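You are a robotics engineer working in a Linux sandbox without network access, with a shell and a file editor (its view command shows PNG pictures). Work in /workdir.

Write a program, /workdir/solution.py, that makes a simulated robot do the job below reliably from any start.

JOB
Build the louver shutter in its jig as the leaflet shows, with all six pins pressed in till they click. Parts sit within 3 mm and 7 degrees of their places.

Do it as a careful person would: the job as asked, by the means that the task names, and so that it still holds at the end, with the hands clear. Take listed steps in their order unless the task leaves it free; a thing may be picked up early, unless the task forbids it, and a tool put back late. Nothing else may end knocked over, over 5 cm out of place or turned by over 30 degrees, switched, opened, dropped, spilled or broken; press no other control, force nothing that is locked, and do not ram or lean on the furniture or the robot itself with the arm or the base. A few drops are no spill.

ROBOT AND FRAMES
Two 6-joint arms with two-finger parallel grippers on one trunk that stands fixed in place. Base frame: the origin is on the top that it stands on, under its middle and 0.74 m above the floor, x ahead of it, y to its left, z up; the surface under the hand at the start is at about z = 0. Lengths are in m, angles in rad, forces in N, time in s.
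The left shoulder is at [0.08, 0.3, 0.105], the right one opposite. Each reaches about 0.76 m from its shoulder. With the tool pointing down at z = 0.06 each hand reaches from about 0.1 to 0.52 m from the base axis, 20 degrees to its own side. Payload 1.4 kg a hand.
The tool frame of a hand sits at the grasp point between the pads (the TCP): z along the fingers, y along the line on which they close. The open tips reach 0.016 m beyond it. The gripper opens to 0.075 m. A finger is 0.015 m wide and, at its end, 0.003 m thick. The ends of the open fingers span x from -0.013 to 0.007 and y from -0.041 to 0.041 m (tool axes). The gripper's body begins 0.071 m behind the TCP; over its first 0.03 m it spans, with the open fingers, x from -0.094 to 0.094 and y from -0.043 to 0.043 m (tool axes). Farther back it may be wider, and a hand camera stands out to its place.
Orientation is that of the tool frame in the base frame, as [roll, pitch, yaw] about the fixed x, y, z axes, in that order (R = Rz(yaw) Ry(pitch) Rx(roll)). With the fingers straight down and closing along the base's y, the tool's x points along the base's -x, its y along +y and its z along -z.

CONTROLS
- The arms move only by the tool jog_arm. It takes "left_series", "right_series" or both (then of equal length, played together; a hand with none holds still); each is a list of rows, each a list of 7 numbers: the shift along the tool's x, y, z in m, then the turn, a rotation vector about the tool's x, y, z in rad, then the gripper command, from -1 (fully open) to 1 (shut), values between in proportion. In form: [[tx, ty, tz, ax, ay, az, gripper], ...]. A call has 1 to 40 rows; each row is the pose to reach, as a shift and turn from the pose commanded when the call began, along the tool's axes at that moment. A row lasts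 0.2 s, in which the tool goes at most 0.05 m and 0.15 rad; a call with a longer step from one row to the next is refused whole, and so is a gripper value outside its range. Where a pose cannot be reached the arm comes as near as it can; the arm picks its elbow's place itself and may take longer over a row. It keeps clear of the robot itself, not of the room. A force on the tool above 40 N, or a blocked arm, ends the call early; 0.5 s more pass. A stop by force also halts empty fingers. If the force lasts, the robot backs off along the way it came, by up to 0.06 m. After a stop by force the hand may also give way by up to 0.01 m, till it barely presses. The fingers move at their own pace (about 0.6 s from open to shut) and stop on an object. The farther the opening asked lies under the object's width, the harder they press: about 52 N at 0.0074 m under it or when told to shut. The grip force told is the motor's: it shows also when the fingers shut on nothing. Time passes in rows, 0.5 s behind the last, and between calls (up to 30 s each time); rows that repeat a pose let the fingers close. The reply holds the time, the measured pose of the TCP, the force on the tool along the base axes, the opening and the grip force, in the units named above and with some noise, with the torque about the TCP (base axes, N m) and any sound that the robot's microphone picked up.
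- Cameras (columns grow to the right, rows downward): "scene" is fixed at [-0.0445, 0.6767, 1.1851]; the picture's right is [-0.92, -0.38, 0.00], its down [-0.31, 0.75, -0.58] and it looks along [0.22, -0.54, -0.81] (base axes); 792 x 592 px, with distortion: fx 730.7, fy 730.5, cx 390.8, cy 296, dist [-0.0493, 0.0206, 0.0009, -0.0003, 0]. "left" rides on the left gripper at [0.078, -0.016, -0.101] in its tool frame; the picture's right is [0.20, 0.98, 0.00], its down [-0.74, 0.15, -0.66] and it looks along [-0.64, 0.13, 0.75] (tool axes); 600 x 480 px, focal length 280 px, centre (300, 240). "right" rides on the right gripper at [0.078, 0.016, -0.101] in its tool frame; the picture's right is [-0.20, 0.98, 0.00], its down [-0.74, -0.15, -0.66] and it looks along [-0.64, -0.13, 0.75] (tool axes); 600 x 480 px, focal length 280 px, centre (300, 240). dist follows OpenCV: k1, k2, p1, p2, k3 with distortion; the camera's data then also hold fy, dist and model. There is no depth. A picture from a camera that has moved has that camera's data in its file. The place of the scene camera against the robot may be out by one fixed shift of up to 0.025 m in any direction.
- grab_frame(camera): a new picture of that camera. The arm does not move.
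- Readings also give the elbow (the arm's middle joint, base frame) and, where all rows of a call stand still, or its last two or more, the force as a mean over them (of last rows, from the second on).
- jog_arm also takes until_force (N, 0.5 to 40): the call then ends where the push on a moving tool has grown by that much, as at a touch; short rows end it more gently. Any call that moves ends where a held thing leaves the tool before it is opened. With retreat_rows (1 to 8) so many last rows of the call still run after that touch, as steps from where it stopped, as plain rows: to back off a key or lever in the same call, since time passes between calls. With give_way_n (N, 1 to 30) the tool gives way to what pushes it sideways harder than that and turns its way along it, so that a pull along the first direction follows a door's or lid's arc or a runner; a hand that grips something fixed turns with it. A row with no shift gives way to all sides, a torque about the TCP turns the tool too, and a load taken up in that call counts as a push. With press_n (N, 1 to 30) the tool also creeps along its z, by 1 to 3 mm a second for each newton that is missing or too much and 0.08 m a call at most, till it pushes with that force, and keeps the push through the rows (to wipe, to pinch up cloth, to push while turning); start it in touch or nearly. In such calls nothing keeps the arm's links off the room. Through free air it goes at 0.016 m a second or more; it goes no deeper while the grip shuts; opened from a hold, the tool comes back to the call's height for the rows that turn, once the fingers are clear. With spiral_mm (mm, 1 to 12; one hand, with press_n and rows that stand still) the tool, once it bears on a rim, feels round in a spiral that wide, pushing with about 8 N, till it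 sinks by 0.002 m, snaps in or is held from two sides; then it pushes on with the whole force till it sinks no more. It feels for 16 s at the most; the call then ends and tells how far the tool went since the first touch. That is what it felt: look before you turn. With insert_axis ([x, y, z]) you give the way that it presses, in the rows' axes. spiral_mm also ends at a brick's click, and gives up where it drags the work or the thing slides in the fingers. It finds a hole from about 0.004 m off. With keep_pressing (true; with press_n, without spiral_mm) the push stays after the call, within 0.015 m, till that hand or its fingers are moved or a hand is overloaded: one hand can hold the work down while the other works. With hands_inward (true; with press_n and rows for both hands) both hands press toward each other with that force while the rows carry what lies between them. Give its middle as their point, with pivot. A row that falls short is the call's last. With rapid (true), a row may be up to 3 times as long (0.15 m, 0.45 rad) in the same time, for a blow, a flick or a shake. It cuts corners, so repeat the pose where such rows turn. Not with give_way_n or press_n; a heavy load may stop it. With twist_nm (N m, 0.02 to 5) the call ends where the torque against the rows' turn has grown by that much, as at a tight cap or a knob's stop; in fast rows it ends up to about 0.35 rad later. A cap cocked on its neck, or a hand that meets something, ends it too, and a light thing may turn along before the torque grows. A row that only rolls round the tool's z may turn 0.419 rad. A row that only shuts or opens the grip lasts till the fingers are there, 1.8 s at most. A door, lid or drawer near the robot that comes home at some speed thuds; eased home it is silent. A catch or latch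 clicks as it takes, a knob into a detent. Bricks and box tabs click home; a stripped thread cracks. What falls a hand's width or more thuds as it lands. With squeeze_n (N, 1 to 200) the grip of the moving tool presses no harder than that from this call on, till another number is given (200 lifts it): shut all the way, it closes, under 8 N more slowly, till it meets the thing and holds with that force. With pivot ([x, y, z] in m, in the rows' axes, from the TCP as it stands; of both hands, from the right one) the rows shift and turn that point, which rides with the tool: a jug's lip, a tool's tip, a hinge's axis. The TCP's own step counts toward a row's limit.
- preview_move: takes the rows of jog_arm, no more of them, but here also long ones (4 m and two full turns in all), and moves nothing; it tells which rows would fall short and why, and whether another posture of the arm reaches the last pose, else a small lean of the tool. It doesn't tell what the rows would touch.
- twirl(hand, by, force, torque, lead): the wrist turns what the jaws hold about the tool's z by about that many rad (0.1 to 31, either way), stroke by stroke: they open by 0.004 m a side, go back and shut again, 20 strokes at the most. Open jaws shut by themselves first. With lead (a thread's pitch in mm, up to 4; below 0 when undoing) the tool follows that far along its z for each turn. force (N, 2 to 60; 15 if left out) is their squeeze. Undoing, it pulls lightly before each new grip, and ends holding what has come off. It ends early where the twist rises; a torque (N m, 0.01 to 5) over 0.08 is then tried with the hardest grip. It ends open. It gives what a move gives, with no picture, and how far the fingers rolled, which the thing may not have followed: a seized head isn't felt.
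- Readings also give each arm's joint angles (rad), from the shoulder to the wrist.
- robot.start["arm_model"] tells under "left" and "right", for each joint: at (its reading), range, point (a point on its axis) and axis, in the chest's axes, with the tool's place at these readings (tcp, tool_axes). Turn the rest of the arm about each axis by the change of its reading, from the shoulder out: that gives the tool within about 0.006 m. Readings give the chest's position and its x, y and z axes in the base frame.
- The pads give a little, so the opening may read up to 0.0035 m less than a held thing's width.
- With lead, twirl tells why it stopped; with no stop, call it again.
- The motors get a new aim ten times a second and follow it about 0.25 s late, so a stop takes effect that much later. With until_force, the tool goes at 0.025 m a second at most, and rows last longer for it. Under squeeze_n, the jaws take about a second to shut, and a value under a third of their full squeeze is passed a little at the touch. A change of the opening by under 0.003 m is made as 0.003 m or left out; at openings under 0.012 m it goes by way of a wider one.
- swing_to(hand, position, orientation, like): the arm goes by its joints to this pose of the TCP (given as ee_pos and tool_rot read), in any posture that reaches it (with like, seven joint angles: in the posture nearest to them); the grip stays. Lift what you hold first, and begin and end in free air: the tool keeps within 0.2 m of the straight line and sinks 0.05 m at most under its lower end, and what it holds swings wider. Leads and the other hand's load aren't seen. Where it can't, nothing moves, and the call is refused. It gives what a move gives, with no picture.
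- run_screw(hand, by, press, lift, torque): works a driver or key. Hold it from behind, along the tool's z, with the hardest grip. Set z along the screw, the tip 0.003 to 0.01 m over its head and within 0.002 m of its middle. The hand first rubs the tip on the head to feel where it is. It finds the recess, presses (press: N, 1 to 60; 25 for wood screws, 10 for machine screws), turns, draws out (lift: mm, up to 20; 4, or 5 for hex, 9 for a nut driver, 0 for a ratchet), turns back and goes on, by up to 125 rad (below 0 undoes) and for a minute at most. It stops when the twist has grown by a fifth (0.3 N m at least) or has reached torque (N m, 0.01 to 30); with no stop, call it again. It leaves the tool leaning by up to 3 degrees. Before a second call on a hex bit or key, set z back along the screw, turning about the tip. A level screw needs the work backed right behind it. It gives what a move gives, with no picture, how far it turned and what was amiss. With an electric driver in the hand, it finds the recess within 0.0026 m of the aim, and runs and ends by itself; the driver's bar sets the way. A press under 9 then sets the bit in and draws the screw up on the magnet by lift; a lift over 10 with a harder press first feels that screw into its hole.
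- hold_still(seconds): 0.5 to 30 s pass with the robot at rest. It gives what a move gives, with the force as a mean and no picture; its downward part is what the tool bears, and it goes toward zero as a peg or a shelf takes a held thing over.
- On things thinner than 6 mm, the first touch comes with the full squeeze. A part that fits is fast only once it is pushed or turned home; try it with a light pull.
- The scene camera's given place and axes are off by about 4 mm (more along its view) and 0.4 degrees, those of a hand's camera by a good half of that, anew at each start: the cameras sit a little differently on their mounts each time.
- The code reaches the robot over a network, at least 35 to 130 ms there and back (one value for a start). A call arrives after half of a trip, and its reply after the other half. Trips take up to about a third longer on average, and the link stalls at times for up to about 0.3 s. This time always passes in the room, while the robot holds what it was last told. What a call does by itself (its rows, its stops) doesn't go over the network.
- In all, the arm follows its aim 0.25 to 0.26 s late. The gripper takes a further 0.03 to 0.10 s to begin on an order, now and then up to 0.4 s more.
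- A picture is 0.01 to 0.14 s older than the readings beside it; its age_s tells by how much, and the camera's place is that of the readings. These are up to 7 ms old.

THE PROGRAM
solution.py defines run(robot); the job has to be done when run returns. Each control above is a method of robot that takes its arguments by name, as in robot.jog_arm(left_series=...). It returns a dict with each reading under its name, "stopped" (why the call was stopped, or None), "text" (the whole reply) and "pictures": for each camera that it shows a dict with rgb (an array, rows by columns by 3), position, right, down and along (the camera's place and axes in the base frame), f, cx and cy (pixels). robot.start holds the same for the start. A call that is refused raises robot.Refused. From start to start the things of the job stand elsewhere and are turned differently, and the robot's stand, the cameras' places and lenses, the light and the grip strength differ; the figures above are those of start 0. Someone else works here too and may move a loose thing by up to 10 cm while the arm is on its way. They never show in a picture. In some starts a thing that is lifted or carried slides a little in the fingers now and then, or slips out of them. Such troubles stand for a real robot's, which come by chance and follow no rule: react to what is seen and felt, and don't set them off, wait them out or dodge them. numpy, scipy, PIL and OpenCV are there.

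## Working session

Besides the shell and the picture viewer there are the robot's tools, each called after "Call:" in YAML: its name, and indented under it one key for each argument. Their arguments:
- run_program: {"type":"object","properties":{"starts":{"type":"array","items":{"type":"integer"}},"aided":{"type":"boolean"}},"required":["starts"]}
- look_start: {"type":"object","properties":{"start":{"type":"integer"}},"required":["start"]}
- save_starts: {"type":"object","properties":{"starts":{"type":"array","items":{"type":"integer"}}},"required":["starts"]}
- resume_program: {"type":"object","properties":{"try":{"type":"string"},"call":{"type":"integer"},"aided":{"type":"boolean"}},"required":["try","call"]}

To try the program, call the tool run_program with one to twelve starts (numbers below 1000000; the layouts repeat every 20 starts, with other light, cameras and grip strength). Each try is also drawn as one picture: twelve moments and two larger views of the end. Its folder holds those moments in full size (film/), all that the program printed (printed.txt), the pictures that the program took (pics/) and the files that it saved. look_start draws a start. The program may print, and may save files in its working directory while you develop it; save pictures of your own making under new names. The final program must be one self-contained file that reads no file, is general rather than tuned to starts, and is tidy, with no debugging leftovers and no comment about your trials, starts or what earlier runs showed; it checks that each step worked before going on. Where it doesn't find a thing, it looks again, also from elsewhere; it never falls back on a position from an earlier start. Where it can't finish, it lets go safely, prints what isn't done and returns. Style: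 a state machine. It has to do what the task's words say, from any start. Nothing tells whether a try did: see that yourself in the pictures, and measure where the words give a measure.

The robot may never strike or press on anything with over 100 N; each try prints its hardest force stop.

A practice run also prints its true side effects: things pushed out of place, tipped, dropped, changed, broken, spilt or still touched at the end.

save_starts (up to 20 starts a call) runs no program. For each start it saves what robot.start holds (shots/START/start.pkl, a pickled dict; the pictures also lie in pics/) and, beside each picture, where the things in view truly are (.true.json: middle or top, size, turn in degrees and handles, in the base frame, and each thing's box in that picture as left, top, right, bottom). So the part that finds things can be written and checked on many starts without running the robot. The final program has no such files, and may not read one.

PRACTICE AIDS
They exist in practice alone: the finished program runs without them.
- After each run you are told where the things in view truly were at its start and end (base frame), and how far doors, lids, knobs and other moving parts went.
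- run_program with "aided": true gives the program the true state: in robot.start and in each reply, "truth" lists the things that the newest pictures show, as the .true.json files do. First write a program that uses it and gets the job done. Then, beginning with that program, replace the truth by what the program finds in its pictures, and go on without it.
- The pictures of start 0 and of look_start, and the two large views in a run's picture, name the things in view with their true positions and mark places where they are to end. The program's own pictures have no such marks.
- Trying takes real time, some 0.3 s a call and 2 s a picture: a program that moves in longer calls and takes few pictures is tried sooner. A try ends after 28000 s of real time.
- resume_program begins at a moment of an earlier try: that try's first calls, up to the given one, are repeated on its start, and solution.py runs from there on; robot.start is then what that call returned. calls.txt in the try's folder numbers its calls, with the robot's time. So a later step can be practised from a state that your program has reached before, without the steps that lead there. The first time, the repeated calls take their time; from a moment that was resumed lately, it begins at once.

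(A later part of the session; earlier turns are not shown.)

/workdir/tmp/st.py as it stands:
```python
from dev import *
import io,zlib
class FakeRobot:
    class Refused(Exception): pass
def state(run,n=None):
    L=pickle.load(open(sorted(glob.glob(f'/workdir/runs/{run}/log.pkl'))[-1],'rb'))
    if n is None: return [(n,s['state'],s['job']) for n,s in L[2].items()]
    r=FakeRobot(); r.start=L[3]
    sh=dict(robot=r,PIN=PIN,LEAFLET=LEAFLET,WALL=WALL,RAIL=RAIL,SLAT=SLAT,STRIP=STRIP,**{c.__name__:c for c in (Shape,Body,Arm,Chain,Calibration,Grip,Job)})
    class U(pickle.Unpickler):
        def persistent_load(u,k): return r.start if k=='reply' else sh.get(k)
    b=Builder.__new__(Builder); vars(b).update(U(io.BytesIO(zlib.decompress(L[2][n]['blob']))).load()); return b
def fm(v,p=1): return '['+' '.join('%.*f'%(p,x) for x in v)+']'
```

```bash
cd /workdir; cat src/h_machine.py; cat dev/rec.py; cat tmp/lg.sh; cat tmp/sb.py; cat tmp/z1.py
```

```text
# ---------------------------------------------------------------- the state machine

class Job:
    """One seat to fill."""

    def __init__(self, kind, seat, name):
        self.kind, self.seat, self.name = kind, seat, name
        self.part, self.done = None, False
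        self.presses = self.attempts = 0


class Builder:
    """Each state is a method that does one step and returns the next state.

    find_jig > calibrate > choose > [search, make_room] > fetch > route > [hand_over] > fit > check > judge > [press] > choose ... > finish
    Any trouble leads to recover, and too much of it to give_up."""

    TOUR = ((0.3, 0.0, 0.0, 0.05, 0.0), (0.24, 0.45, 0.7, 0.0, 0.0), (0.36, 0.7, -0.5, 0.3, 0.0),
            (0.42, 0.85, 0.0, 0.75, 0.0), (0.34, 0.3, 0.2, 0.2, 0.6), (0.28, 0.1, -0.3, 0.1, -0.45))
    GROUND = np.array(list(product(np.arange(-0.2, 0.3, 0.02), np.arange(-0.58, 0.59, 0.02))))
    MOST_STEPS, MOST_SETBACKS, MOST_LOOKS = 400, 10, 14

    def __init__(self, robot):
        self.robot, self.scene = robot, kit()
        self.frame = self.scene[1]
        self.arms = [Arm(robot, side, self.scene) for side in ("left", "right")]
        self.jobs = [Job("rail", RAIL_SEAT, "middle rail")]
        for kind, seats in (("slat", SLAT_SEATS), ("strip", STRIP_SEATS), ("pin", PIN_SEATS)):
            self.jobs += [Job(kind, seat, f"{kind} {k + 1}") for k, seat in enumerate(seats)]
        self.job = self.plan = self.trouble = self.worker = None
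        self.lost, self.views = [], []
        self.faults = Trouble, ValueError, cv2.error, robot.Refused
        self.setbacks = self.looks = 0
        self.hopes = {kind: np.full(len(self.GROUND), 0.003) for kind in KINDS}     # where a search is worth while
        self.hopes["pin"][(self.GROUND[:, 0] > -0.15) & (np.abs(self.GROUND[:, 1] + 0.365) < 0.18)] = 1
        self.patience = {"rail": 0, "slat": 0, "strip": 0, "pin": 8}                # looks to spend while there are other parts

    @property
    def seat(self):
        return self.frame.pose @ self.job.seat

    @property
    def holder(self):
        return next((arm for arm in self.arms if arm.held is not None), None)

    def other(self, arm):
        return self.arms[1 - self.arms.index(arm)]

    def loose(self):
        return [body for body in self.scene if body.kind == self.job.kind and not body.fitted]

    def lose(self, part):
        self.scene.remove(part)
        self.lost.append(part)
        part.fitted = part.aloft = False
        distance = np.linalg.norm(self.GROUND - part.pose[:2, 3], axis=1)
        self.hopes[part.kind] += 3 * np.exp(-(distance / (0.09 + 0.3 * part.shape.boxes[0, 1, 0])) ** 2)
        self.patience[part.kind] = max(self.patience[part.kind], 4)

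    def survey(self, targets, weights):
        """Takes the better placed camera to where it sees most of the targets."""
        arm, tool = vantage(self.arms, targets, weights, 0.27)
        self.other(arm).park()
        arm.asked = FULL_OPENING
        arm.travel(tool)
        return arm

    def count_pins(self, view):
        """Judges anew which pins lie where a view reaches. One is doubted where none was to be had before."""
        self.views = self.views[-9:] + [view]
        shown = [pin for pin in self.loose() if view.shows(view.project(head_of(pin)), 15) and np.linalg.norm(head_of(pin) - view.eye) < 0.3]
        self.scene[:] = [body for body in self.scene if body not in shown]
        around = obstacles(self.arms[0], None)
        for pin in find_pins(self.views, [head_of(pin) for pin in shown] + round_spots(view, around), around):
            pin.doubt += 0.5 * sum(np.linalg.norm(gap(pin.pose, old.pose)[:3]) < 12 * MM for old in self.lost)
            self.scene.append(pin)

    def run(self, state):
        for _ in range(self.MOST_STEPS):
            try:
                state = state()
            except self.faults as trouble:
                self.trouble, state = trouble, self.recover
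            if state is None:
                break
        self.finish()

    def find_jig(self):
        """Each arm finds the jig in its first picture, or else from other places above the table."""
        for arm, outward in zip(self.arms, (1, -1)):
            places = [(0.3, 0.3, 0.15), (0.27, 0.17, 0.17), (0.36, 0.24, 0.2)]
            while not arm.find_jig(arm.picture()):
                if not places:
                    raise Trouble("the jig is not to be seen")
                arm.jog([pose(np.multiply(places.pop(0), (1, outward, 1)), DOWN)])
        return self.calibrate

    def calibrate(self):
        """Each arm looks at the jig from a few postures, well above it, and learns its own errors."""
        for arm, inward in zip(self.arms, (-1, 1)):
            sightings = 0
            for radius, bearing, roll, pitch, lean in self.TOUR:
                R = turn(inward * bearing * Z)
                T = pose(arm.chain.points[0] * (1, 1, 0) + radius * R[:, 0] + 0.14 * Z,
                         R @ turn(inward * lean * X) @ upright(inward * roll, pitch))
                arm.travel(arm.model.base @ T)
                sightings += arm.look().oriented
            arm.park()
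            if sightings < 4:
                raise Trouble("the jig is not where it seemed to be")
        return self.choose

    def choose(self):
        job = next((job for job in self.jobs if not job.done), None)
        if job is None:
            return None
        if job is not self.job:
            self.job, self.setbacks, self.looks = job, 0, 0
        parts = self.loose()
        known = sum(body.kind == job.kind and (body.fitted or body.doubt < 0.8) for body in self.scene)
        if not parts or self.patience[job.kind] > 0 and known < sum(other.kind == job.kind for other in self.jobs):
            return self.search
        self.plan = plan_pick(self.arms, parts, self.seat)
        return self.make_room if self.plan is None else self.fetch

    def make_room(self):
        """The fingers may come closer to the neighbours, and a pin is rolled away from them."""
        part = min(self.loose(), key=lambda part: part.doubt)
        rolls = part.kind == "pin" and part.pose[2, 2] > -0.9
        part.leeway += (0.4 if rolls else 1) * MM
        if part.leeway > (2.1 if rolls else 3.5) * MM:
            self.lose(part)
            raise Trouble(f"no hand gets at a {part.kind}")
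        if rolls:
            arm, tool = plan_touch(self.arms, part, head_of(part) + 7.5 * MM * Z)
            self.other(arm).park()
            roll_aside(arm, part, tool)
        return self.choose

    def search(self):
        """One look at the likeliest place that has not been looked at."""
        kind, hopes = self.job.kind, self.hopes[self.job.kind]
        self.looks += 1
        self.patience[kind] -= 1
        if self.looks > self.MOST_LOOKS and not self.loose():
            self.trouble = f"no {kind} is to be found"
            return self.give_up
        around = obstacles(self.arms[0], None)
        ground = np.c_[self.GROUND, support(self.GROUND, around) + 2 * MM]
        view = self.survey(ground, hopes).look()
        hopes[in_sight(view, ground, around, 0.28) > 0] *= 0.25
        if kind == "pin":
            self.count_pins(view)
            return self.choose
        part = next(part for part in self.lost if part.kind == kind)
        if not find_plank([view], part, around):
            return self.choose
        part.rest, points = part.pose, apply(part.pose, part.shape.filling)
        if not find_plank([self.survey(points, np.ones(len(points))).look(), view], part, around):
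            return self.choose
        self.lost.remove(part)
        self.scene.insert(2, part)
        part.rest, part.strayed, part.leeway = part.pose, True, 0
        return self.judge if part is self.job.part else self.choose

    def fetch(self):
        part, arm, grip = self.plan
        self.job.part, self.job.attempts = None, 0
        self.other(arm).park()
        pick_up(arm, part, grip)
        return self.route

    def route(self):
        """Decides whether the hand that holds the part can fit it, has to hand it over, or had better take it anew."""
        arm = self.holder
        self.other(arm).park()
        self.job.attempts += 1
        if self.job.attempts > 5:
            return self.put_down
        in_hand = berth(arm, arm.held, self.seat, arm.in_hand, arm.grip.width)[1]
        if in_hand is not None and arm.grip.final:
            arm.hold(arm.held, in_hand)
            return self.fit
        self.plan = plan_pass(arm, self.other(arm), self.seat)
        return self.put_down if self.plan is None else self.hand_over

    def hand_over(self):
        hand_over(self.holder, self.other(self.holder), *self.plan)
        return self.route

    def put_down(self):
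        put_down(self.holder)
        raise Trouble("the part has to be taken anew")

    def fit(self):
        self.worker = self.holder
        self.job.part, self.job.presses, self.worker.heard = self.worker.held, 0, ""
        Fitting(self.worker, self.frame, self.job.seat, self.job.part).fit()
        return self.check

    def check(self):
        """A pin is home once it has clicked; anything else is looked at, if need be from several sides."""
        arm, part, seat = self.worker, self.job.part, self.seat
        part.pose = part.rest = seat
        if part.kind == "pin" and "snap" in arm.heard:
            self.job.done = True
            return self.choose
        if part.kind == "slat":
            overhead = (pose(seat[:3, 3] + (-0.015, -back, 0.075), turn(lean * DEG * X) @ DOWN) for lean, back in ((15, 0.02), (35, 0.04)))
            arm.travel(next(filter(arm.reaches, overhead), arm.tool))
        near = spread((0.7, 1, 0.7), (1.5, 0.3, 0.3), seat[:3, :3])
        wide = spread(*(((6, 2, 4), (2, 1, 1)) if part.kind == "strip" else ((2, 2, 10), (3, 4, 2))), seat[:3, :3])
        for again in (False, True, True):
            if again:
                points = apply(seat, part.shape.filling)
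                arm = self.survey(points, np.ones(len(points)))
            if refine(arm, look_at_frame(arm, self.frame), part, [near, wide], least=0.68):
                return self.judge
        raise Missing(part)

    def judge(self):
        job = self.job
        beside, proud = misfit(job.part, self.seat)
        job.part.fitted = beside < 3 * MM
        if job.part.fitted and proud < 2.5 * MM and (job.kind != "pin" or job.presses > 1):
            job.done = True
            return self.choose
        if job.part.fitted and job.presses < 3:
            return self.press
        job.part.fitted = False
        self.scene.insert(2, self.scene.pop(self.scene.index(job.part)))
        raise Trouble(f"the {job.name} is not in its seat")

    def press(self):
        part = self.job.part
        self.job.presses += 1
        self.worker, tool = plan_touch(self.arms, part, apply(self.seat, part.shape.boxes[:, 1, 2].max() * Z))
        self.worker.in_hand, self.worker.heard = inverse(tool) @ self.seat, ""
        self.other(self.worker).park()
        Fitting(self.worker, self.frame, self.job.seat, part).press(max(misfit(part, self.seat)[1] / MM, 2))
        return self.check

    def recover(self):
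        """Gets the hands clear, notes what has gone missing, and takes the job up where it stands."""
        print("trouble:", self.trouble)
        self.setbacks += 1
        if isinstance(self.trouble, Missing):
            self.lose(self.trouble.part)
        if self.setbacks > self.MOST_SETBACKS:
            return self.give_up
        if self.job is None:
            return self.find_jig
        for arm in self.arms:
            arm.jog([arm.aim] * 2)
            if arm.tool[2, 3] < 0.075:
                arm.rise(0.02)
        if self.holder is not None:
            return self.route
        return self.check if self.job.part is not None and self.job.part.fitted and not self.job.done else self.choose

    def give_up(self):
        print("giving up:", self.trouble)
        return None

    def finish(self):
        """Lays down what is still held, takes the hands clear and tells what is not done."""
        for arm in self.arms if self.job is not None else ():
            for step in [put_down] * 2 + [Arm.park] * 2:
                try:
                    if step is Arm.park or arm.held is not None:
                        step(arm)
                except self.faults as trouble:
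                    print("trouble:", trouble)
        undone = [job.name for job in self.jobs if not job.done]
        print("not done: " + ", ".join(undone) if undone else "the shutter is built")


def run(robot):
    builder = Builder(robot)
    builder.run(builder.find_jig)

# ---- development recorder
import pickle, time, sys, traceback
np.set_printoptions(precision=2, suppress=True, linewidth=200)
LOG, VIEWS, SAVES, OUT, last_view = [], [], {}, open('log.txt', 'w'), [None]
BEGUN, CAP_SECONDS = time.time(), 4300
def md(g): return np.asarray(g) * np.r_[[1e3] * 3, [1 / DEG] * 3]
def fm(v, p=1): return '[' + ' '.join('%.*f' % (p, x) for x in v) + ']'
def note(*a): print(REC.n, *a, file=OUT, flush=True)
class Rec:
    def __init__(self, robot):
        self.r, self.start, self.n, self.Refused, self.t = robot, robot.start, 0, robot.Refused, 0
    def __getattr__(self, name):
        def call(**kw):
            self.n += 1
            if time.time() - BEGUN > CAP_SECONDS or self.n > 1800: raise RuntimeError('development cap reached')
            out = getattr(self.r, name)(**kw)
            if name != 'grab_frame':
                self.t = out['t']
                LOG.append(('call', self.n, name, kw, {k: v for k, v in out.items() if k != 'pictures'}))
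                extra = [l for l in out['text'].split('\n') if l and not l.startswith(('t:', 'left_', 'right_', 'chest', 'left joints', 'right joints'))]
                if extra: note('   TEXT', extra)
            elif out.get('truth'):
                LOG.append(('pic', self.n, kw['camera'], out.get('truth')))
            return out
        return call
def callers(): return '<'.join(f.name for f in traceback.extract_stack()[::-1] if not f.name.startswith('w_') and f.name not in ('callers', 'look', 'snap', 'look_at_frame'))[:28].split('<run')[0]
def record(arm, view):
    VIEWS[-1].update(camera=view.camera.copy(), tool=arm.tool, opening=arm.opening, mount=arm.mount, scene=[(b.kind, b.pose.copy(), b.fixed) for b in arm.scene], hands=[b.shape.boxes[0, :, 1] for b in arm.scene if b.kind == 'hand'])
def patch():
    global refine, locate_body, locate_camera, sight
    sight0 = sight
    def w_sight(arm, part, loose):
        old = part.pose; sight0(arm, part, loose); record(arm, last_view[0])
        if part.kind == 'pin': note('      pin at', fm(part.pose[:3, 3] / MM), fm(part.pose[:3, 2], 2), fm(md(gap(old, part.pose))))
    sight = w_sight
    snap, orient, creep, refine0, lb, lc = Arm.snap, Arm.orient, Arm.creep, refine, locate_body, locate_camera
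    last = {'m': Match()}
    def w_snap(arm):
        view = last_view[0] = snap(arm); VIEWS.append(dict(tag=callers(), n=REC.n, h=arm.side, f=view.focal)); record(arm, view); return view
    def w_lb(*a, **k): last['m'] = lb(*a, **k); last.setdefault('all', []).append(last['m']); return last['m']
    def w_lc(*a, **k): last['m'] = lc(*a, **k); return last['m']
    def w_orient(arm, view, *a):
        old = arm.tool; ok = orient(arm, view, *a); record(arm, view); m = last['m']
        note('  ', arm.side[0], VIEWS[-1]['tag'], 'orient', 'ok' if ok else 'FAILED', m.count, '%.2f' % m.share, fm(md(gap(old, arm.tool)))); return ok
    def w_refine(arm, view, body, *a, **k):
        old = body.pose; last['all'] = []; ok = refine0(arm, view, body, *a, **k); record(arm, view); g = gap(old, body.pose)
        if body is arm.held or body.kind == 'pin' and body.pose[2, 3] > 0.08: R = arm.tool[:3, :3]; g = np.r_[g[:3] @ R, g[3:] @ R]
        if body.kind != 'frame' or not ok: note('     ', body.kind, 'held' if body is arm.held else 'at ' + fm(body.pose[:3, 3] / MM), 'ok' if ok else 'FAILED', ' / '.join('%d %.2f %.0f' % (m.count, m.share, m.merit) for m in last['all']), fm(md(g)))
        return ok
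    def w_creep(arm, *goals, **k):
        ok = creep(arm, *goals, **k); note('  ', arm.side[0], callers(), 'miss', fm(md(gap(goals[-1], arm.tool))), 'F', fm(arm.reply[arm.side + '_wrist_force']), arm.opening); return ok
    Arm.snap, Arm.orient, Arm.creep, refine, locate_body, locate_camera = w_snap, w_orient, w_creep, w_refine, w_lb, w_lc
import io
def shared(): return dict(robot=REC, PIN=PIN, LEAFLET=LEAFLET, WALL=WALL, RAIL=RAIL, SLAT=SLAT, STRIP=STRIP, **{c.__name__: c for c in (Shape, Body, Arm, Chain, Calibration, Grip, Job)})
def freeze(b, state):
    names = {id(v): k for k, v in shared().items()}
    class P(pickle.Pickler):
        def persistent_id(s, o): return names.get(id(o), 'reply' if isinstance(o, dict) and 'left_ee_pos' in o else 'view' if isinstance(o, View) else None)
    f = io.BytesIO(); P(f).dump({k: v for k, v in vars(b).items() if k not in STATES + ['trouble', 'faults']})
    import zlib
    return dict(state=state, job=b.job.name if b.job else None, blob=zlib.compress(f.getvalue()))
def thaw(b, s):
    import zlib
    class U(pickle.Unpickler):
        def persistent_load(u, k): return REC.r.start if k == 'reply' else shared().get(k)
    vars(b).update(U(io.BytesIO(zlib.decompress(s['blob']))).load())
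    for x in [b] + b.scene + b.lost: x.views = []
RESUME = None
def tweak(b): pass
def run(robot):
    global REC
    REC = Rec(robot); patch()
    if RESUME: REC.start = RESUME['start']; REC.n = RESUME['n']
    b = Builder(REC); tweak(b)
    def wrap(name, f):
        def w_state():
            note('%s t=%.0f cpu=%.0f' % (name.upper(), REC.t, time.process_time()), b.job.name if b.job else '', b.trouble if name == 'recover' else '')
            if name in ('choose', 'route', 'search', 'press', 'make_room'): SAVES[REC.n] = freeze(b, name)
            if name == 'fetch': note('  plan', b.plan[1].side, b.plan[2].spot, '%.2f' % b.plan[2].cost, fm(b.plan[0].pose[:3, 3] / MM), fm(b.plan[2].on(b.plan[0].pose)[:3, 2], 2))
            if name == 'hand_over': note('  plan', b.plan[0].spot, '%.2f' % b.plan[0].cost, fm(b.plan[1][:3, 3] / MM), fm(b.plan[0].on(b.plan[1])[:3, 2], 2))
            if name == 'judge': note('  OFF', b.job.name, fm(md(gap(np.eye(4), inverse(b.seat) @ b.job.part.pose))), fm(np.array(misfit(b.job.part, b.seat)) / MM))
            if name == 'recover' and not isinstance(b.trouble, Trouble): note(''.join(traceback.format_exception(b.trouble)))
            known = list(b.scene)
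            nxt = f()
            if name == 'search':
                if VIEWS: record([a for a in b.arms if a.side == VIEWS[-1]['h']][0], last_view[0])
                for x in b.scene:
                    if x not in known and not any(y.kind == x.kind and np.linalg.norm(gap(x.pose, y.pose)[:3]) < 0.004 for y in known): note('  FOUND', x.kind, fm(x.pose[:3, 3] / MM), fm(turn_of(x.pose[:3, :3]) / DEG, 0), 'doubt %.1f' % x.doubt)
            return nxt
        return w_state
    for name in STATES:
        if hasattr(b, name): setattr(b, name, wrap(name, getattr(b, name)))
    try:
        if RESUME: thaw(b, RESUME['save'])
        b.run(getattr(b, RESUME['save']['state'] if RESUME else 'find_jig'))
    except Exception:
        note(traceback.format_exc()); raise
    finally:
        pickle.dump((LOG, VIEWS, SAVES, REC.start), open('log.pkl', 'wb'))
STATES = 'find_jig calibrate choose search fetch route hand_over fit check judge recover finish press put_down give_up make_room'.split()
#!/bin/bash
# lg.sh run from to : log lines between calls
awk -v a=$2 -v b=$3 '$1>=a && $1<=b' /workdir/runs/$1/log.txt | grep -v "TEXT ..stops so far[^,]*, [^,]*$" | grep -v "${4:-orient ok\|CHOOSE}" | cut -c1-170
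# held strip benchmark: random slides, recover the same pose?
from dev import *
rng=np.random.default_rng(1)
class A: pass
errs=[]
for d in sorted(glob.glob('/workdir/runs/023_*'))[int(sys.argv[1])::2]:
    run=d.split('/')[-1]; V=load(run)[1]; k=0
    for n,e in V.items():
        v,S=None,None
        P=[p for kk,p,_ in e['scene'] if kk=='strip' and np.linalg.norm(p[:3,3]-e['tool'][:3,3])<0.06]
        if not P or not 0.028<e['opening']<0.033: continue
        k+=1
        if k>7: break
        v,S=mkview(e); st=min((b for b in S if b.kind=='strip'),key=lambda b:np.linalg.norm(b.pose[:3,3]-e['tool'][:3,3])); st.aloft=True
        a=A(); a.tool=e['tool']; a.held=st; a.hand=Body('hand',hand_shape(31),e['tool']); a.scene=S+[a.hand]; a.play=1.3; a.hold=lambda b,h:None
        p0=st.pose; out=[]
        for t in range(4):
            sl=np.zeros(6) if t==0 else np.r_[rng.normal()*5*MM*p0[:3,0]+rng.normal()*1.5*MM*p0[:3,2],rng.normal()*2*DEG*p0[:3,1]]
            st.pose=about(e['tool'][:3,3],sl)@p0; a.play=1.3
            ok=check_held(a,v); g=md(gap(np.eye(4),inverse(p0)@st.pose)); out.append('%s%.1f,%.1f,%.1f'%('' if ok else 'X',g[0],g[2],g[4]))
        print(run[4:],n,e['h'][0],e['tag'][:14],'  '.join(out),flush=True)
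from dev import *
# z1.py cols run:calls ... zoom on the near end of the held slat, with the recorded fit
ims=[]
for a in sys.argv[2:]:
    run,ns=a.split(':'); V=load(run)[1]
    for n in map(int,ns.split(',')):
        e=V[n]; v,S=mkview(e); P=min((b for b in S if b.kind=='slat'),key=lambda b:np.linalg.norm(b.pose[:3,3]-e['tool'][:3,3])); P.aloft=True
        end=min((apply(P.pose,s*76*MM*X) for s in SIDES),key=lambda p:np.linalg.norm(p-v.eye)); c=v.project(end).astype(int)+(0,12)
        line=outline_of(v,[P],S); w=edge_peaks(v,line,1)[0].max(1); sc=4
        H,W=45,30; c=np.clip(c,(W,H),v.size-(W,H)-1)
        im=cv2.resize(v.rgb[c[1]-H:c[1]+H,c[0]-W:c[0]+W,::-1].astype(np.uint8),None,fx=sc,fy=sc,interpolation=cv2.INTER_CUBIC)
        for p,k in zip(line.pixels,w): cv2.circle(im,tuple(int(x) for x in ((p-c+(W,H)+.5)*sc-.5)*8),9,(0,200,0) if k>0.15 else (0,0,255),-1,cv2.LINE_AA,3)
        im=im[::-1,::-1].copy(); cv2.putText(im,'%s:%d'%(run[-2:],n),(3,14),0,0.5,(0,255,255),1); ims.append(im)
tile(ims,int(sys.argv[1]),'a.png')
```

```bash
cd /workdir/tmp; export OMP_NUM_THREADS=1; cp -r ../src src_ctx10; cat dev.py; rm -f a.png; python z1.py 7 026_start37:66,69,73,77,84 026_start45:210,215,221,226 026_start36:215,219 026_start22:239,246 023_start20:204
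```

```text
import sys,glob,pickle,time
sys.path[:0]=['/workdir/src','/workdir/tmp']
for f in sorted(glob.glob('/workdir/src/[a-y]_*.py')): exec(compile(open(f).read(),f,'exec'))
np.set_printoptions(precision=3,suppress=True,linewidth=200)
def draw(view,lines,sc=2):
    im=cv2.resize(view.rgb[:,:,::-1].astype(np.uint8),None,fx=sc,fy=sc,interpolation=cv2.INTER_CUBIC)
    e=cv2.resize(cv2.morphologyEx(view.hidden.astype(np.uint8),cv2.MORPH_GRADIENT,np.ones((2,2))),None,fx=sc,fy=sc); im[e>0]=(0,200,200)
    for m in lines:
        if m.line is None: continue
        for p,w in zip(m.line.pixels,m.weight):
            cv2.circle(im,tuple(int(v) for v in ((p+.5)*sc-.5)*8),8,(0,255,0) if w>0.15 else (0,0,255),-1,cv2.LINE_AA,3)
    return im[::-1,::-1].copy()
def tile(ims,cols,out):
    ims=list(ims)
    while len(ims)%cols: ims.append(np.zeros_like(ims[0]))
    cv2.imwrite(out,np.vstack([np.hstack(ims[i:i+cols]) for i in range(0,len(ims),cols)]))
SHAPES=dict(pin=PIN,hand=hand_shape(15),wall=WALL,jig=jig_shape(),frame=frame_shape(),leaflet=LEAFLET,rail=RAIL,slat=SLAT,strip=STRIP)
def load(run):
    d=sorted(glob.glob(f'/workdir/runs/{run}/log.pkl'))[-1]; L=pickle.load(open(d,'rb'))
    fs=sorted([f for f in glob.glob(d[:-7]+'pics/*.png') if not f.split('/')[-1].startswith('000_')],key=lambda f:int(f.split('/')[-1].split('_')[0]))
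    for e,f in zip(L[1][::-1],fs[::-1]): e['file']=f
    return L[0],{e['n']:e for e in L[1]}
def mkview(e):
    rgb=cv2.imread(e['file'])[:,:,::-1]
    v=View(dict(rgb=rgb,f=e['f'],cx=300.,cy=240.),e['mount']); v.hidden=hand_mask(v,e['opening']); v.camera=e['camera'].copy()
    return v,[Body(k,SHAPES[k],p,f) for k,p,f in e['scene'] if k!='hand' or np.linalg.norm(p[:3,3]-e['tool'][:3,3])>1e-4]
def overlay(e,sc=1.5,kinds=None):
    v,S=mkview(e); B=[b for b in S if len(b.shape.edges) and (kinds is None or b.kind in kinds)]
    w=copy(v); w.hidden=v.hidden&False; ms=[]
    if B:
        line=outline_of(v,B,S)
        if len(line.points): ms=[Match(line=line,weight=edge_peaks(v,line,1)[0].max(1))]
    im=draw(v,ms,sc)
    for b in S:
        if b.kind=='pin' and w.shows(v.project(b.pose[:3,3])) and (b.pose[:3,3]-v.eye)@v.camera[:3,2]>0.02:
            for p in silhouette_of(w,b,[]).pixels[::2]: cv2.circle(im,tuple(int(x) for x in ((v.size-1-p+.5)*sc-.5)*8),5,(255,0,255),-1,cv2.LINE_AA,3)
    cv2.putText(im,'%s %s'%(e['tag'],e['n']),(5,18),0,0.6,(0,255,255),2); return im
def md(g): return np.asarray(g) * np.r_[[1e3] * 3, [1 / DEG] * 3]Traceback (most recent call last):
  File "/workdir/tmp/z1.py", line 7, in <module>
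    e=V[n]; v,S=mkview(e); P=min((b for b in S if b.kind=='slat'),key=lambda b:np.linalg.norm(b.pose[:3,3]-e['tool'][:3,3])); P.aloft=True
      ~^^^
KeyError: 66
```

```bash
cd /workdir/tmp; grep -n "RECOVER\|JUDGE" ../runs/026_start22/log.txt | cut -c1-140
```

```text
36:44 JUDGE t=93 cpu=10 middle rail 
73:74 JUDGE t=178 cpu=16 slat 1 
94:91 RECOVER t=230 cpu=22 slat 2 the fingers do not have the slat as planned
107:104 RECOVER t=270 cpu=24 slat 2 the fingers do not have the slat as planned
118:117 RECOVER t=311 cpu=27 slat 2 the fingers do not have the slat as planned
146:147 JUDGE t=403 cpu=31 slat 2 
182:179 JUDGE t=498 cpu=37 slat 3 
217:210 JUDGE t=592 cpu=44 slat 4 
251:240 RECOVER t=681 cpu=52 slat 5 the slat does not enter its grooves
267:254 JUDGE t=714 cpu=54 slat 5 
292:272 JUDGE t=762 cpu=58 slat 6 
318:291 JUDGE t=812 cpu=62 slat 7 
344:310 JUDGE t=860 cpu=66 slat 8 
369:328 JUDGE t=906 cpu=69 slat 9 
393:345 JUDGE t=948 cpu=73 slat 10 
431:378 JUDGE t=1042 cpu=80 strip 1 
433:378 RECOVER t=1042 cpu=80 strip 1 the strip 1 is not in its seat
457:398 JUDGE t=1088 cpu=83 strip 1 
494:426 JUDGE t=1163 cpu=89 strip 2 
554:468 RECOVER t=1319 cpu=148 pin 2 a pin is not where it was
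605:511 JUDGE t=1475 cpu=201 pin 2 
703:600 JUDGE t=1723 cpu=221 pin 4 
723:617 RECOVER t=1770 cpu=224 pin 4 a pin is not where it was
769:659 RECOVER t=1908 cpu=258 pin 4 the pin does not go in
781:668 RECOVER t=1927 cpu=258 pin 4 the pin does not go in
807:700 RECOVER t=2011 cpu=262 pin 4 the part has to be taken anew
813:705 RECOVER t=2016 cpu=263 pin 4 the pin lies otherwise than planned for
819:710 RECOVER t=2023 cpu=265 pin 4 the pin lies otherwise than planned for
831:723 RECOVER t=2054 cpu=270 pin 4 the fingers do not have the pin as planned
841:734 RECOVER t=2084 cpu=282 pin 4 the fingers do not have the pin as planned
846:739 RECOVER t=2094 cpu=289 pin 4 a pin is not where it was
860:750 RECOVER t=2124 cpu=296 pin 4 the pin lies otherwise than planned for
916:805 RECOVER t=2274 cpu=308 pin 4 the left camera does not show the pin in the other hand
```

```bash
cd /workdir/tmp; export OMP_NUM_THREADS=1; rm -f a.png; python z1.py 7 026_start37:73,77,84 026_start45:210,215,221,226 026_start36:215,219 026_start22:239,246 023_start20:204 023_start23:204 023_start26:203; ./lg.sh 026_start22 74 120 "CHOOSE"
```

```text
74    r check orient ok 302 0.98 [0.7 -0.3 -0.1 -0.0 -0.0 -0.1]
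74       slat at [-0.5 136.9 27.8] ok 57 1.00 57 / 58 1.00 58 [-0.0 0.6 0.4 1.0 0.0 -0.1]
74 JUDGE t=178 cpu=16 slat 1 
74   OFF slat 1 [-0.0 0.7 -0.1 1.0 -0.0 -0.1] [1.0 -0.0]
74 FETCH t=178 cpu=17 slat 2 
74   plan left sides 0.00 [0.0 290.0 27.5] [0.00 0.00 -1.00]
77    l sight<confirm<pick_up<fetch< orient ok 342 0.90 [-0.1 0.5 -0.3 0.0 0.0 0.1]
77       slat at [-0.5 290.1 27.6] ok 108 0.98 109 / 108 0.98 110 [-0.5 0.1 0.1 -0.0 -0.1 -0.0]
78    l pick_up<fetch miss [-0.6 -0.4 0.0 -0.2 0.1 0.1] F [-0.9 0.3 1.3] 0.0219
81    l pick_up<fetch orient ok 369 0.91 [-0.3 0.3 -0.3 0.0 0.1 0.1]
81       slat held ok 56 0.98 64 / 56 0.98 64 [-0.6 -0.0 -0.1 -0.1 -0.5 -0.1]
81 ROUTE t=197 cpu=18 slat 2 
81 HAND_OVER t=197 cpu=20 slat 2 
81   plan sides 0.28 [46.0 4.5 159.6] [-0.02 1.00 -0.03]
83    l hand_over<hand_over orient ok 358 0.90 [0.3 0.7 0.7 -0.0 0.0 0.2]
83       slat held FAILED 27 0.47 -1 / 32 0.54 2 [-0.0 -0.0 -0.0 0.0 -0.0 0.0]
83       slat held ok 44 0.72 31 [-1.4 0.3 9.1 -0.3 2.8 -0.0]
85    r hand_over<hand_over orient ok 240 0.91 [-0.6 -0.4 1.4 0.0 -0.0 -0.2]
85       slat at [49.3 -3.4 157.5] ok 63 0.94 63 / 64 0.96 62 [-1.5 -0.7 0.1 -1.0 0.5 0.4]
86    r settle<hand_over<hand_over<r miss [-0.1 -0.6 -0.1 -0.0 0.1 0.0] F [0.0 -0.2 -0.1] 0.0219
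87       slat at [49.1 -3.3 157.7] ok 78 0.95 75 / 75 0.96 78 [-0.2 0.1 0.2 0.2 -0.0 -0.1]
88    r hand_over<hand_over miss [-0.2 -0.6 -2.3 -0.2 0.5 -0.1] F [-1.7 -1.5 0.7] 0.0219
91 RECOVER t=230 cpu=22 slat 2 the fingers do not have the slat as planned
93 ROUTE t=232 cpu=22 slat 2 
94 HAND_OVER t=240 cpu=23 slat 2 
94   plan sides 0.12 [-76.8 7.6 232.7] [-0.21 0.97 0.09]
96    l hand_over<hand_over orient FAILED 0 0.00 [0.0 0.0 0.0 0.0 0.0 0.0]
96    l hand_over<hand_over orient FAILED 0 0.00 [0.0 0.0 0.0 0.0 0.0 0.0]
96       slat held ok 25 0.56 4 / 28 0.55 -1 [0.1 0.1 -0.0 -0.0 -0.1 -0.0]
98    r hand_over<hand_over orient FAILED 0 0.00 [0.0 0.0 0.0 0.0 0.0 0.0]
98    r hand_over<hand_over orient FAILED 0 0.00 [0.0 0.0 0.0 0.0 0.0 0.0]
98       slat at [-78.4 6.9 234.3] ok 59 0.91 55 / 59 0.91 56 [-1.5 -0.2 -0.7 -0.0 -0.4 0.1]
99    r settle<hand_over<hand_over<r miss [0.0 -0.1 0.3 0.1 0.1 -0.1] F [-0.8 -0.7 -1.2] 0.0219
100       slat at [-77.9 7.1 234.9] ok 73 0.89 52 / 73 0.88 59 [0.5 0.1 0.6 0.3 -0.2 -0.3]
101    r hand_over<hand_over miss [-1.4 -0.4 0.2 0.1 0.1 0.3] F [-0.5 0.4 -1.4] 0.0219
104 RECOVER t=270 cpu=24 slat 2 the fingers do not have the slat as planned
106 ROUTE t=272 cpu=24 slat 2 
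107 HAND_OVER t=280 cpu=26 slat 2 
107   plan sides 0.28 [18.0 -33.6 209.7] [0.03 1.00 0.07]
109    l hand_over<hand_over orient ok 397 0.93 [-0.7 -0.3 -0.4 0.0 0.1 -0.1]
109       slat held ok 41 0.67 24 / 44 0.73 36 [-0.1 0.1 0.0 -0.1 -0.0 -0.1]
111    r hand_over<hand_over orient ok 124 0.92 [0.1 -0.1 -0.4 -0.1 0.1 -0.0]
111       slat at [17.2 -34.8 208.4] ok 64 0.89 59 / 64 0.90 66 [-0.6 -0.8 1.0 -0.9 0.3 0.3]
112    r settle<hand_over<hand_over<r miss [-0.5 -0.3 -0.8 -0.0 0.2 0.0] F [-0.6 0.1 0.7] 0.0219
113       slat at [17.6 -34.9 209.0] ok 76 0.90 70 / 79 0.95 78 [0.5 -0.1 0.6 0.1 -0.2 -0.0]
114    r hand_over<hand_over miss [-0.1 -0.1 -1.0 -0.1 0.3 0.0] F [-0.9 -1.1 0.3] 0.0219
117 RECOVER t=311 cpu=27 slat 2 the fingers do not have the slat as planned
119 ROUTE t=313 cpu=27 slat 2 
120 HAND_OVER t=322 cpu=28 slat 2 
120   plan sides 0.28 [16.4 -65.0 188.6] [0.13 0.99 0.00]
```

View /workdir/tmp/a.png

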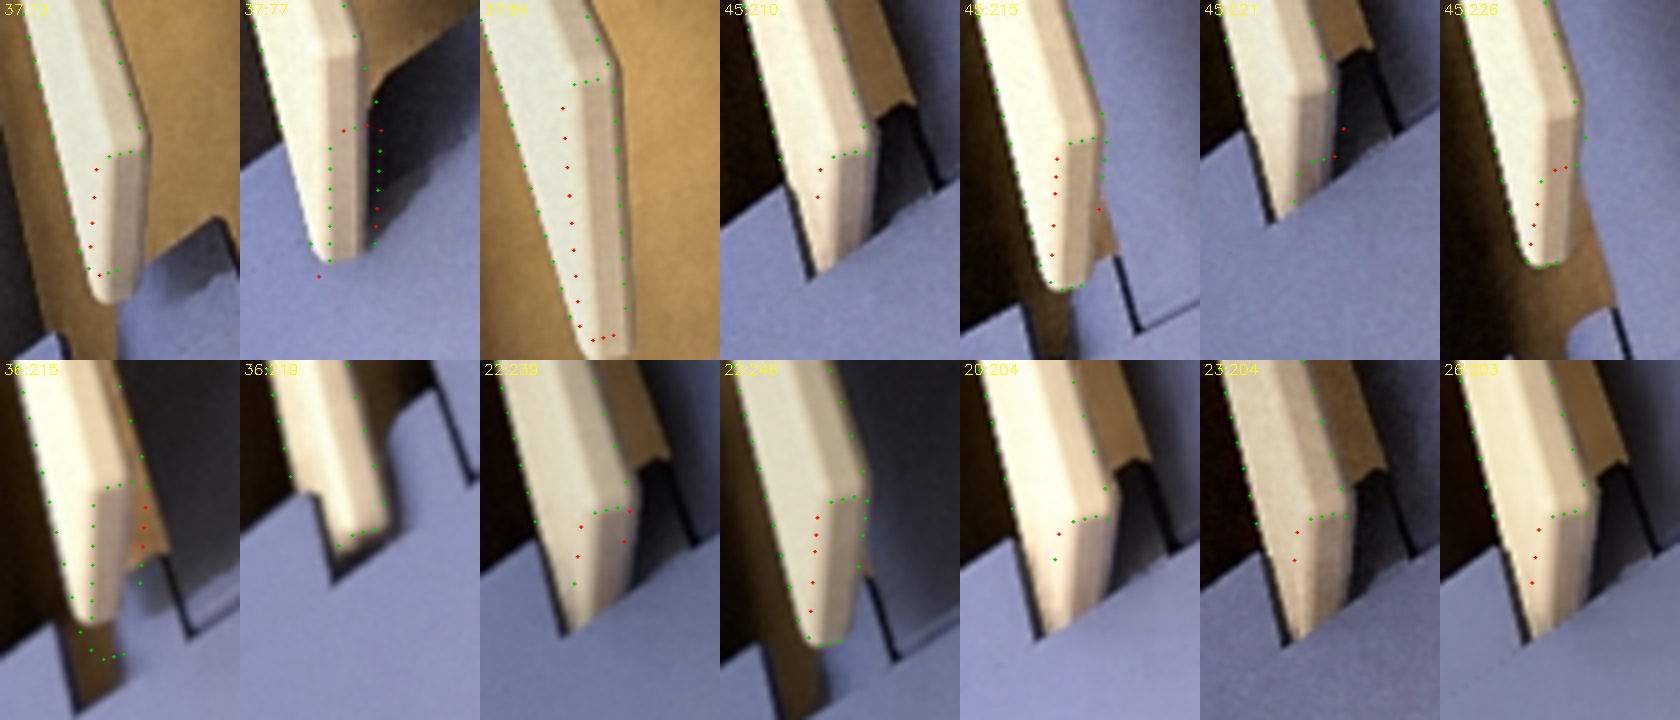

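```bash
cd /workdir/tmp; export OMP_NUM_THREADS=1; cat v.py; cat r4.py; python r4.py 026_start22 86 92 right; python r4.py 026_start22 100 104 right; ./lg.sh 026_start22 120 147; rm -f a.png; python v.py 026_start22 3 0.95 81 83 85 87 96 100 k=slat
```

```text
from dev import *
# v.py run cols scale idx... [k=kinds] [c=x0,y0,x1,y1]
LOG,V=load(sys.argv[1]); a=[x for x in sys.argv[4:] if '=' not in x]; o=dict(x.split('=') for x in sys.argv[4:] if '=' in x); sc=float(sys.argv[3])
if not a: print([(e['tag'],e['n']) for e in V.values()]); sys.exit()
ims=[overlay(V[int(i)],sc,o['k'].split(',') if 'k' in o else None) if o.get('k')!='none' else draw(mkview(V[int(i)])[0],[],sc) for i in a]
if 'c' in o:
    x0,y0,x1,y1=(int(int(x)*sc) for x in o['c'].split(',')); ims=[im[y0:y1,x0:x1].copy() for im in ims]
    for im,i in zip(ims,a): cv2.putText(im,'%s %s'%(V[int(i)]['tag'],V[int(i)]['n']),(5,18),0,0.6,(0,255,255),2)
tile(ims,int(sys.argv[2]),'a.png')
from st import *
run=sys.argv[1]; a,b=map(int,sys.argv[2:4]); side=sys.argv[4] if len(sys.argv)>4 else 'right'
log,V=load(run)
for c in log:
    if c[0]=='call' and a<=c[1]<=b:
        r=c[4]; print(c[1],c[2],len(c[3].get(side+'_series',[])),'t',r['t'],fm(np.array(r[side+'_ee_pos'])/MM),fm(r[side+'_joint angles'],3),'F',fm(r[side+'_wrist_force']),fm(r[side+'_wrist_torque'],2),r[side+'_opening'])
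for n in V:
    if a<=n<=b:
        import json
        j=json.load(open(V[n]['file'][:-3]+'json')); print(n,V[n]['file'].split('/')[-1],{k:j[k] for k in j if k in('position','age_s')},fm(V[n]['tool'][:3,3]/MM))
86 jog_arm 19 t 220.6 [351.8 12.3 165.1] [0.550 0.052 0.000 2.553 -0.958 0.593 -1.377] F [0.0 -0.2 -0.1] [0.03 0.03 0.02] 0.0219
88 jog_arm 17 t 225.1 [348.5 28.2 163.8] [0.604 0.077 0.000 2.532 -0.972 0.648 -1.360] F [-1.7 -1.5 0.7] [-0.03 0.02 -0.04] 0.0219
89 jog_arm 3 t 226.5 [349.1 28.4 165.7] [0.604 0.077 0.000 2.531 -0.974 0.649 -1.360] F [1.3 0.2 -1.6] [-0.02 -0.04 -0.02] 0.0
90 jog_arm 3 t 227.9 [349.1 28.4 165.5] [0.604 0.077 0.000 2.532 -0.977 0.649 -1.360] F [0.8 0.0 1.7] [-0.04 0.00 -0.01] 0.0219
91 jog_arm 7 t 229.9 [358.5 -10.6 165.0] [0.475 0.031 0.000 2.587 -0.977 0.536 -1.375] F [1.6 1.7 -1.6] [0.01 0.00 0.00] 0.0219
92 jog_arm 0 t 230.9 [358.0 -10.6 164.9] [0.475 0.031 0.000 2.587 -0.977 0.532 -1.377] F [2.4 2.1 -2.1] [0.04 -0.05 -0.04] 0.0219
87 111_right.png {'position': [0.4187, -0.0929, 0.1332], 'age_s': 0.073} [66.8 -40.1 152.5]
101 jog_arm 17 t 265.3 [218.9 41.8 233.3] [0.801 -0.288 0.000 2.606 -0.944 0.627 -0.435] F [-0.5 0.4 -1.4] [0.00 0.01 0.06] 0.0219
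102 jog_arm 3 t 266.7 [218.9 41.9 233.3] [0.801 -0.290 0.000 2.606 -0.944 0.628 -0.435] F [1.1 0.2 0.0] [0.02 -0.04 0.05] 0.0
103 jog_arm 3 t 268.1 [219.0 41.9 233.4] [0.801 -0.290 0.000 2.606 -0.944 0.628 -0.435] F [0.8 0.0 -0.4] [0.02 -0.02 0.00] 0.0219
104 jog_arm 7 t 270.1 [231.6 4.3 223.9] [0.648 -0.335 0.000 2.688 -1.019 0.487 -0.377] F [1.1 1.5 1.2] [-0.01 0.02 -0.04] 0.0219
100 127_right.png {'position': [0.2699, -0.0587, 0.1444], 'age_s': 0.093} [-63.3 -26.4 216.6]
120 HAND_OVER t=322 cpu=28 slat 2 
120   plan sides 0.28 [16.4 -65.0 188.6] [0.13 0.99 0.00]
123       slat held ok 41 0.93 32 / 41 0.93 41 [0.1 0.0 0.1 -0.2 -0.4 -0.2]
125       slat at [17.6 -56.4 187.0] ok 101 0.92 77 / 106 0.96 105 [-0.3 7.8 1.0 1.3 -0.3 -1.8]
126    r settle<hand_over<hand_over<r miss [-0.5 -0.1 0.8 -0.0 -0.2 0.2] F [0.6 0.6 -0.8] 0.0219
127       slat at [17.8 -55.8 187.6] ok 101 0.90 93 / 102 0.90 95 [0.2 0.7 0.6 -0.1 -0.1 -0.2]
128    r hand_over<hand_over miss [-0.3 0.0 -0.2 -0.0 -0.0 0.0] F [-0.8 0.0 0.6] 0.0219
132 ROUTE t=354 cpu=29 slat 2 
133 FIT t=362 cpu=29 slat 2 
135       slat held ok 44 0.86 23 / 44 0.86 22 [-0.5 0.1 0.3 0.2 -1.2 0.1]
136    r settle<approach<slat<fit<fit miss [-0.9 -0.9 -1.6 -0.4 0.2 0.0] F [0.9 0.9 0.9] 0.0039
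137    r settle<approach<slat<fit<fit miss [-0.6 -1.3 -1.7 -0.3 0.2 -0.1] F [-0.9 -1.5 -0.3] 0.0039
138    r settle<approach<slat<fit<fit miss [-0.1 -0.5 -0.6 -0.2 0.1 -0.1] F [0.7 0.2 -0.4] 0.0039
139       slat held ok 46 0.90 38 / 46 0.90 39 [-0.1 -0.0 0.2 0.2 -0.0 -0.0]
140    r push<slat<fit<fit miss [4.9 1.3 2.2 0.4 -1.2 -0.7] F [2.8 2.6 0.5] 0.0039
141    r push<slat<fit<fit miss [5.0 0.8 1.1 0.4 -0.9 -1.0] F [1.1 0.0 0.0] 0.0039
142       slat held ok 36 0.86 25 / 36 0.86 25 [1.3 0.1 0.2 0.1 -0.1 -0.1]
143    r push<slat<fit<fit miss [0.4 -0.1 0.3 0.1 0.1 -0.2] F [1.5 2.1 0.9] 0.0039
145 CHECK t=399 cpu=31 slat 2 
147       slat at [-0.3 113.1 27.8] ok 58 1.00 58 / 56 1.00 56 [-0.0 0.6 0.4 1.3 0.0 -0.1]
147 JUDGE t=403 cpu=31 slat 2 
147   OFF slat 2 [0.0 0.7 -0.1 1.3 -0.0 -0.1] [1.1 -0.0]
147 FETCH t=403 cpu=32 slat 3 
147   plan left sides 0.00 [0.0 330.0 27.5] [0.00 0.00 -1.00]
```

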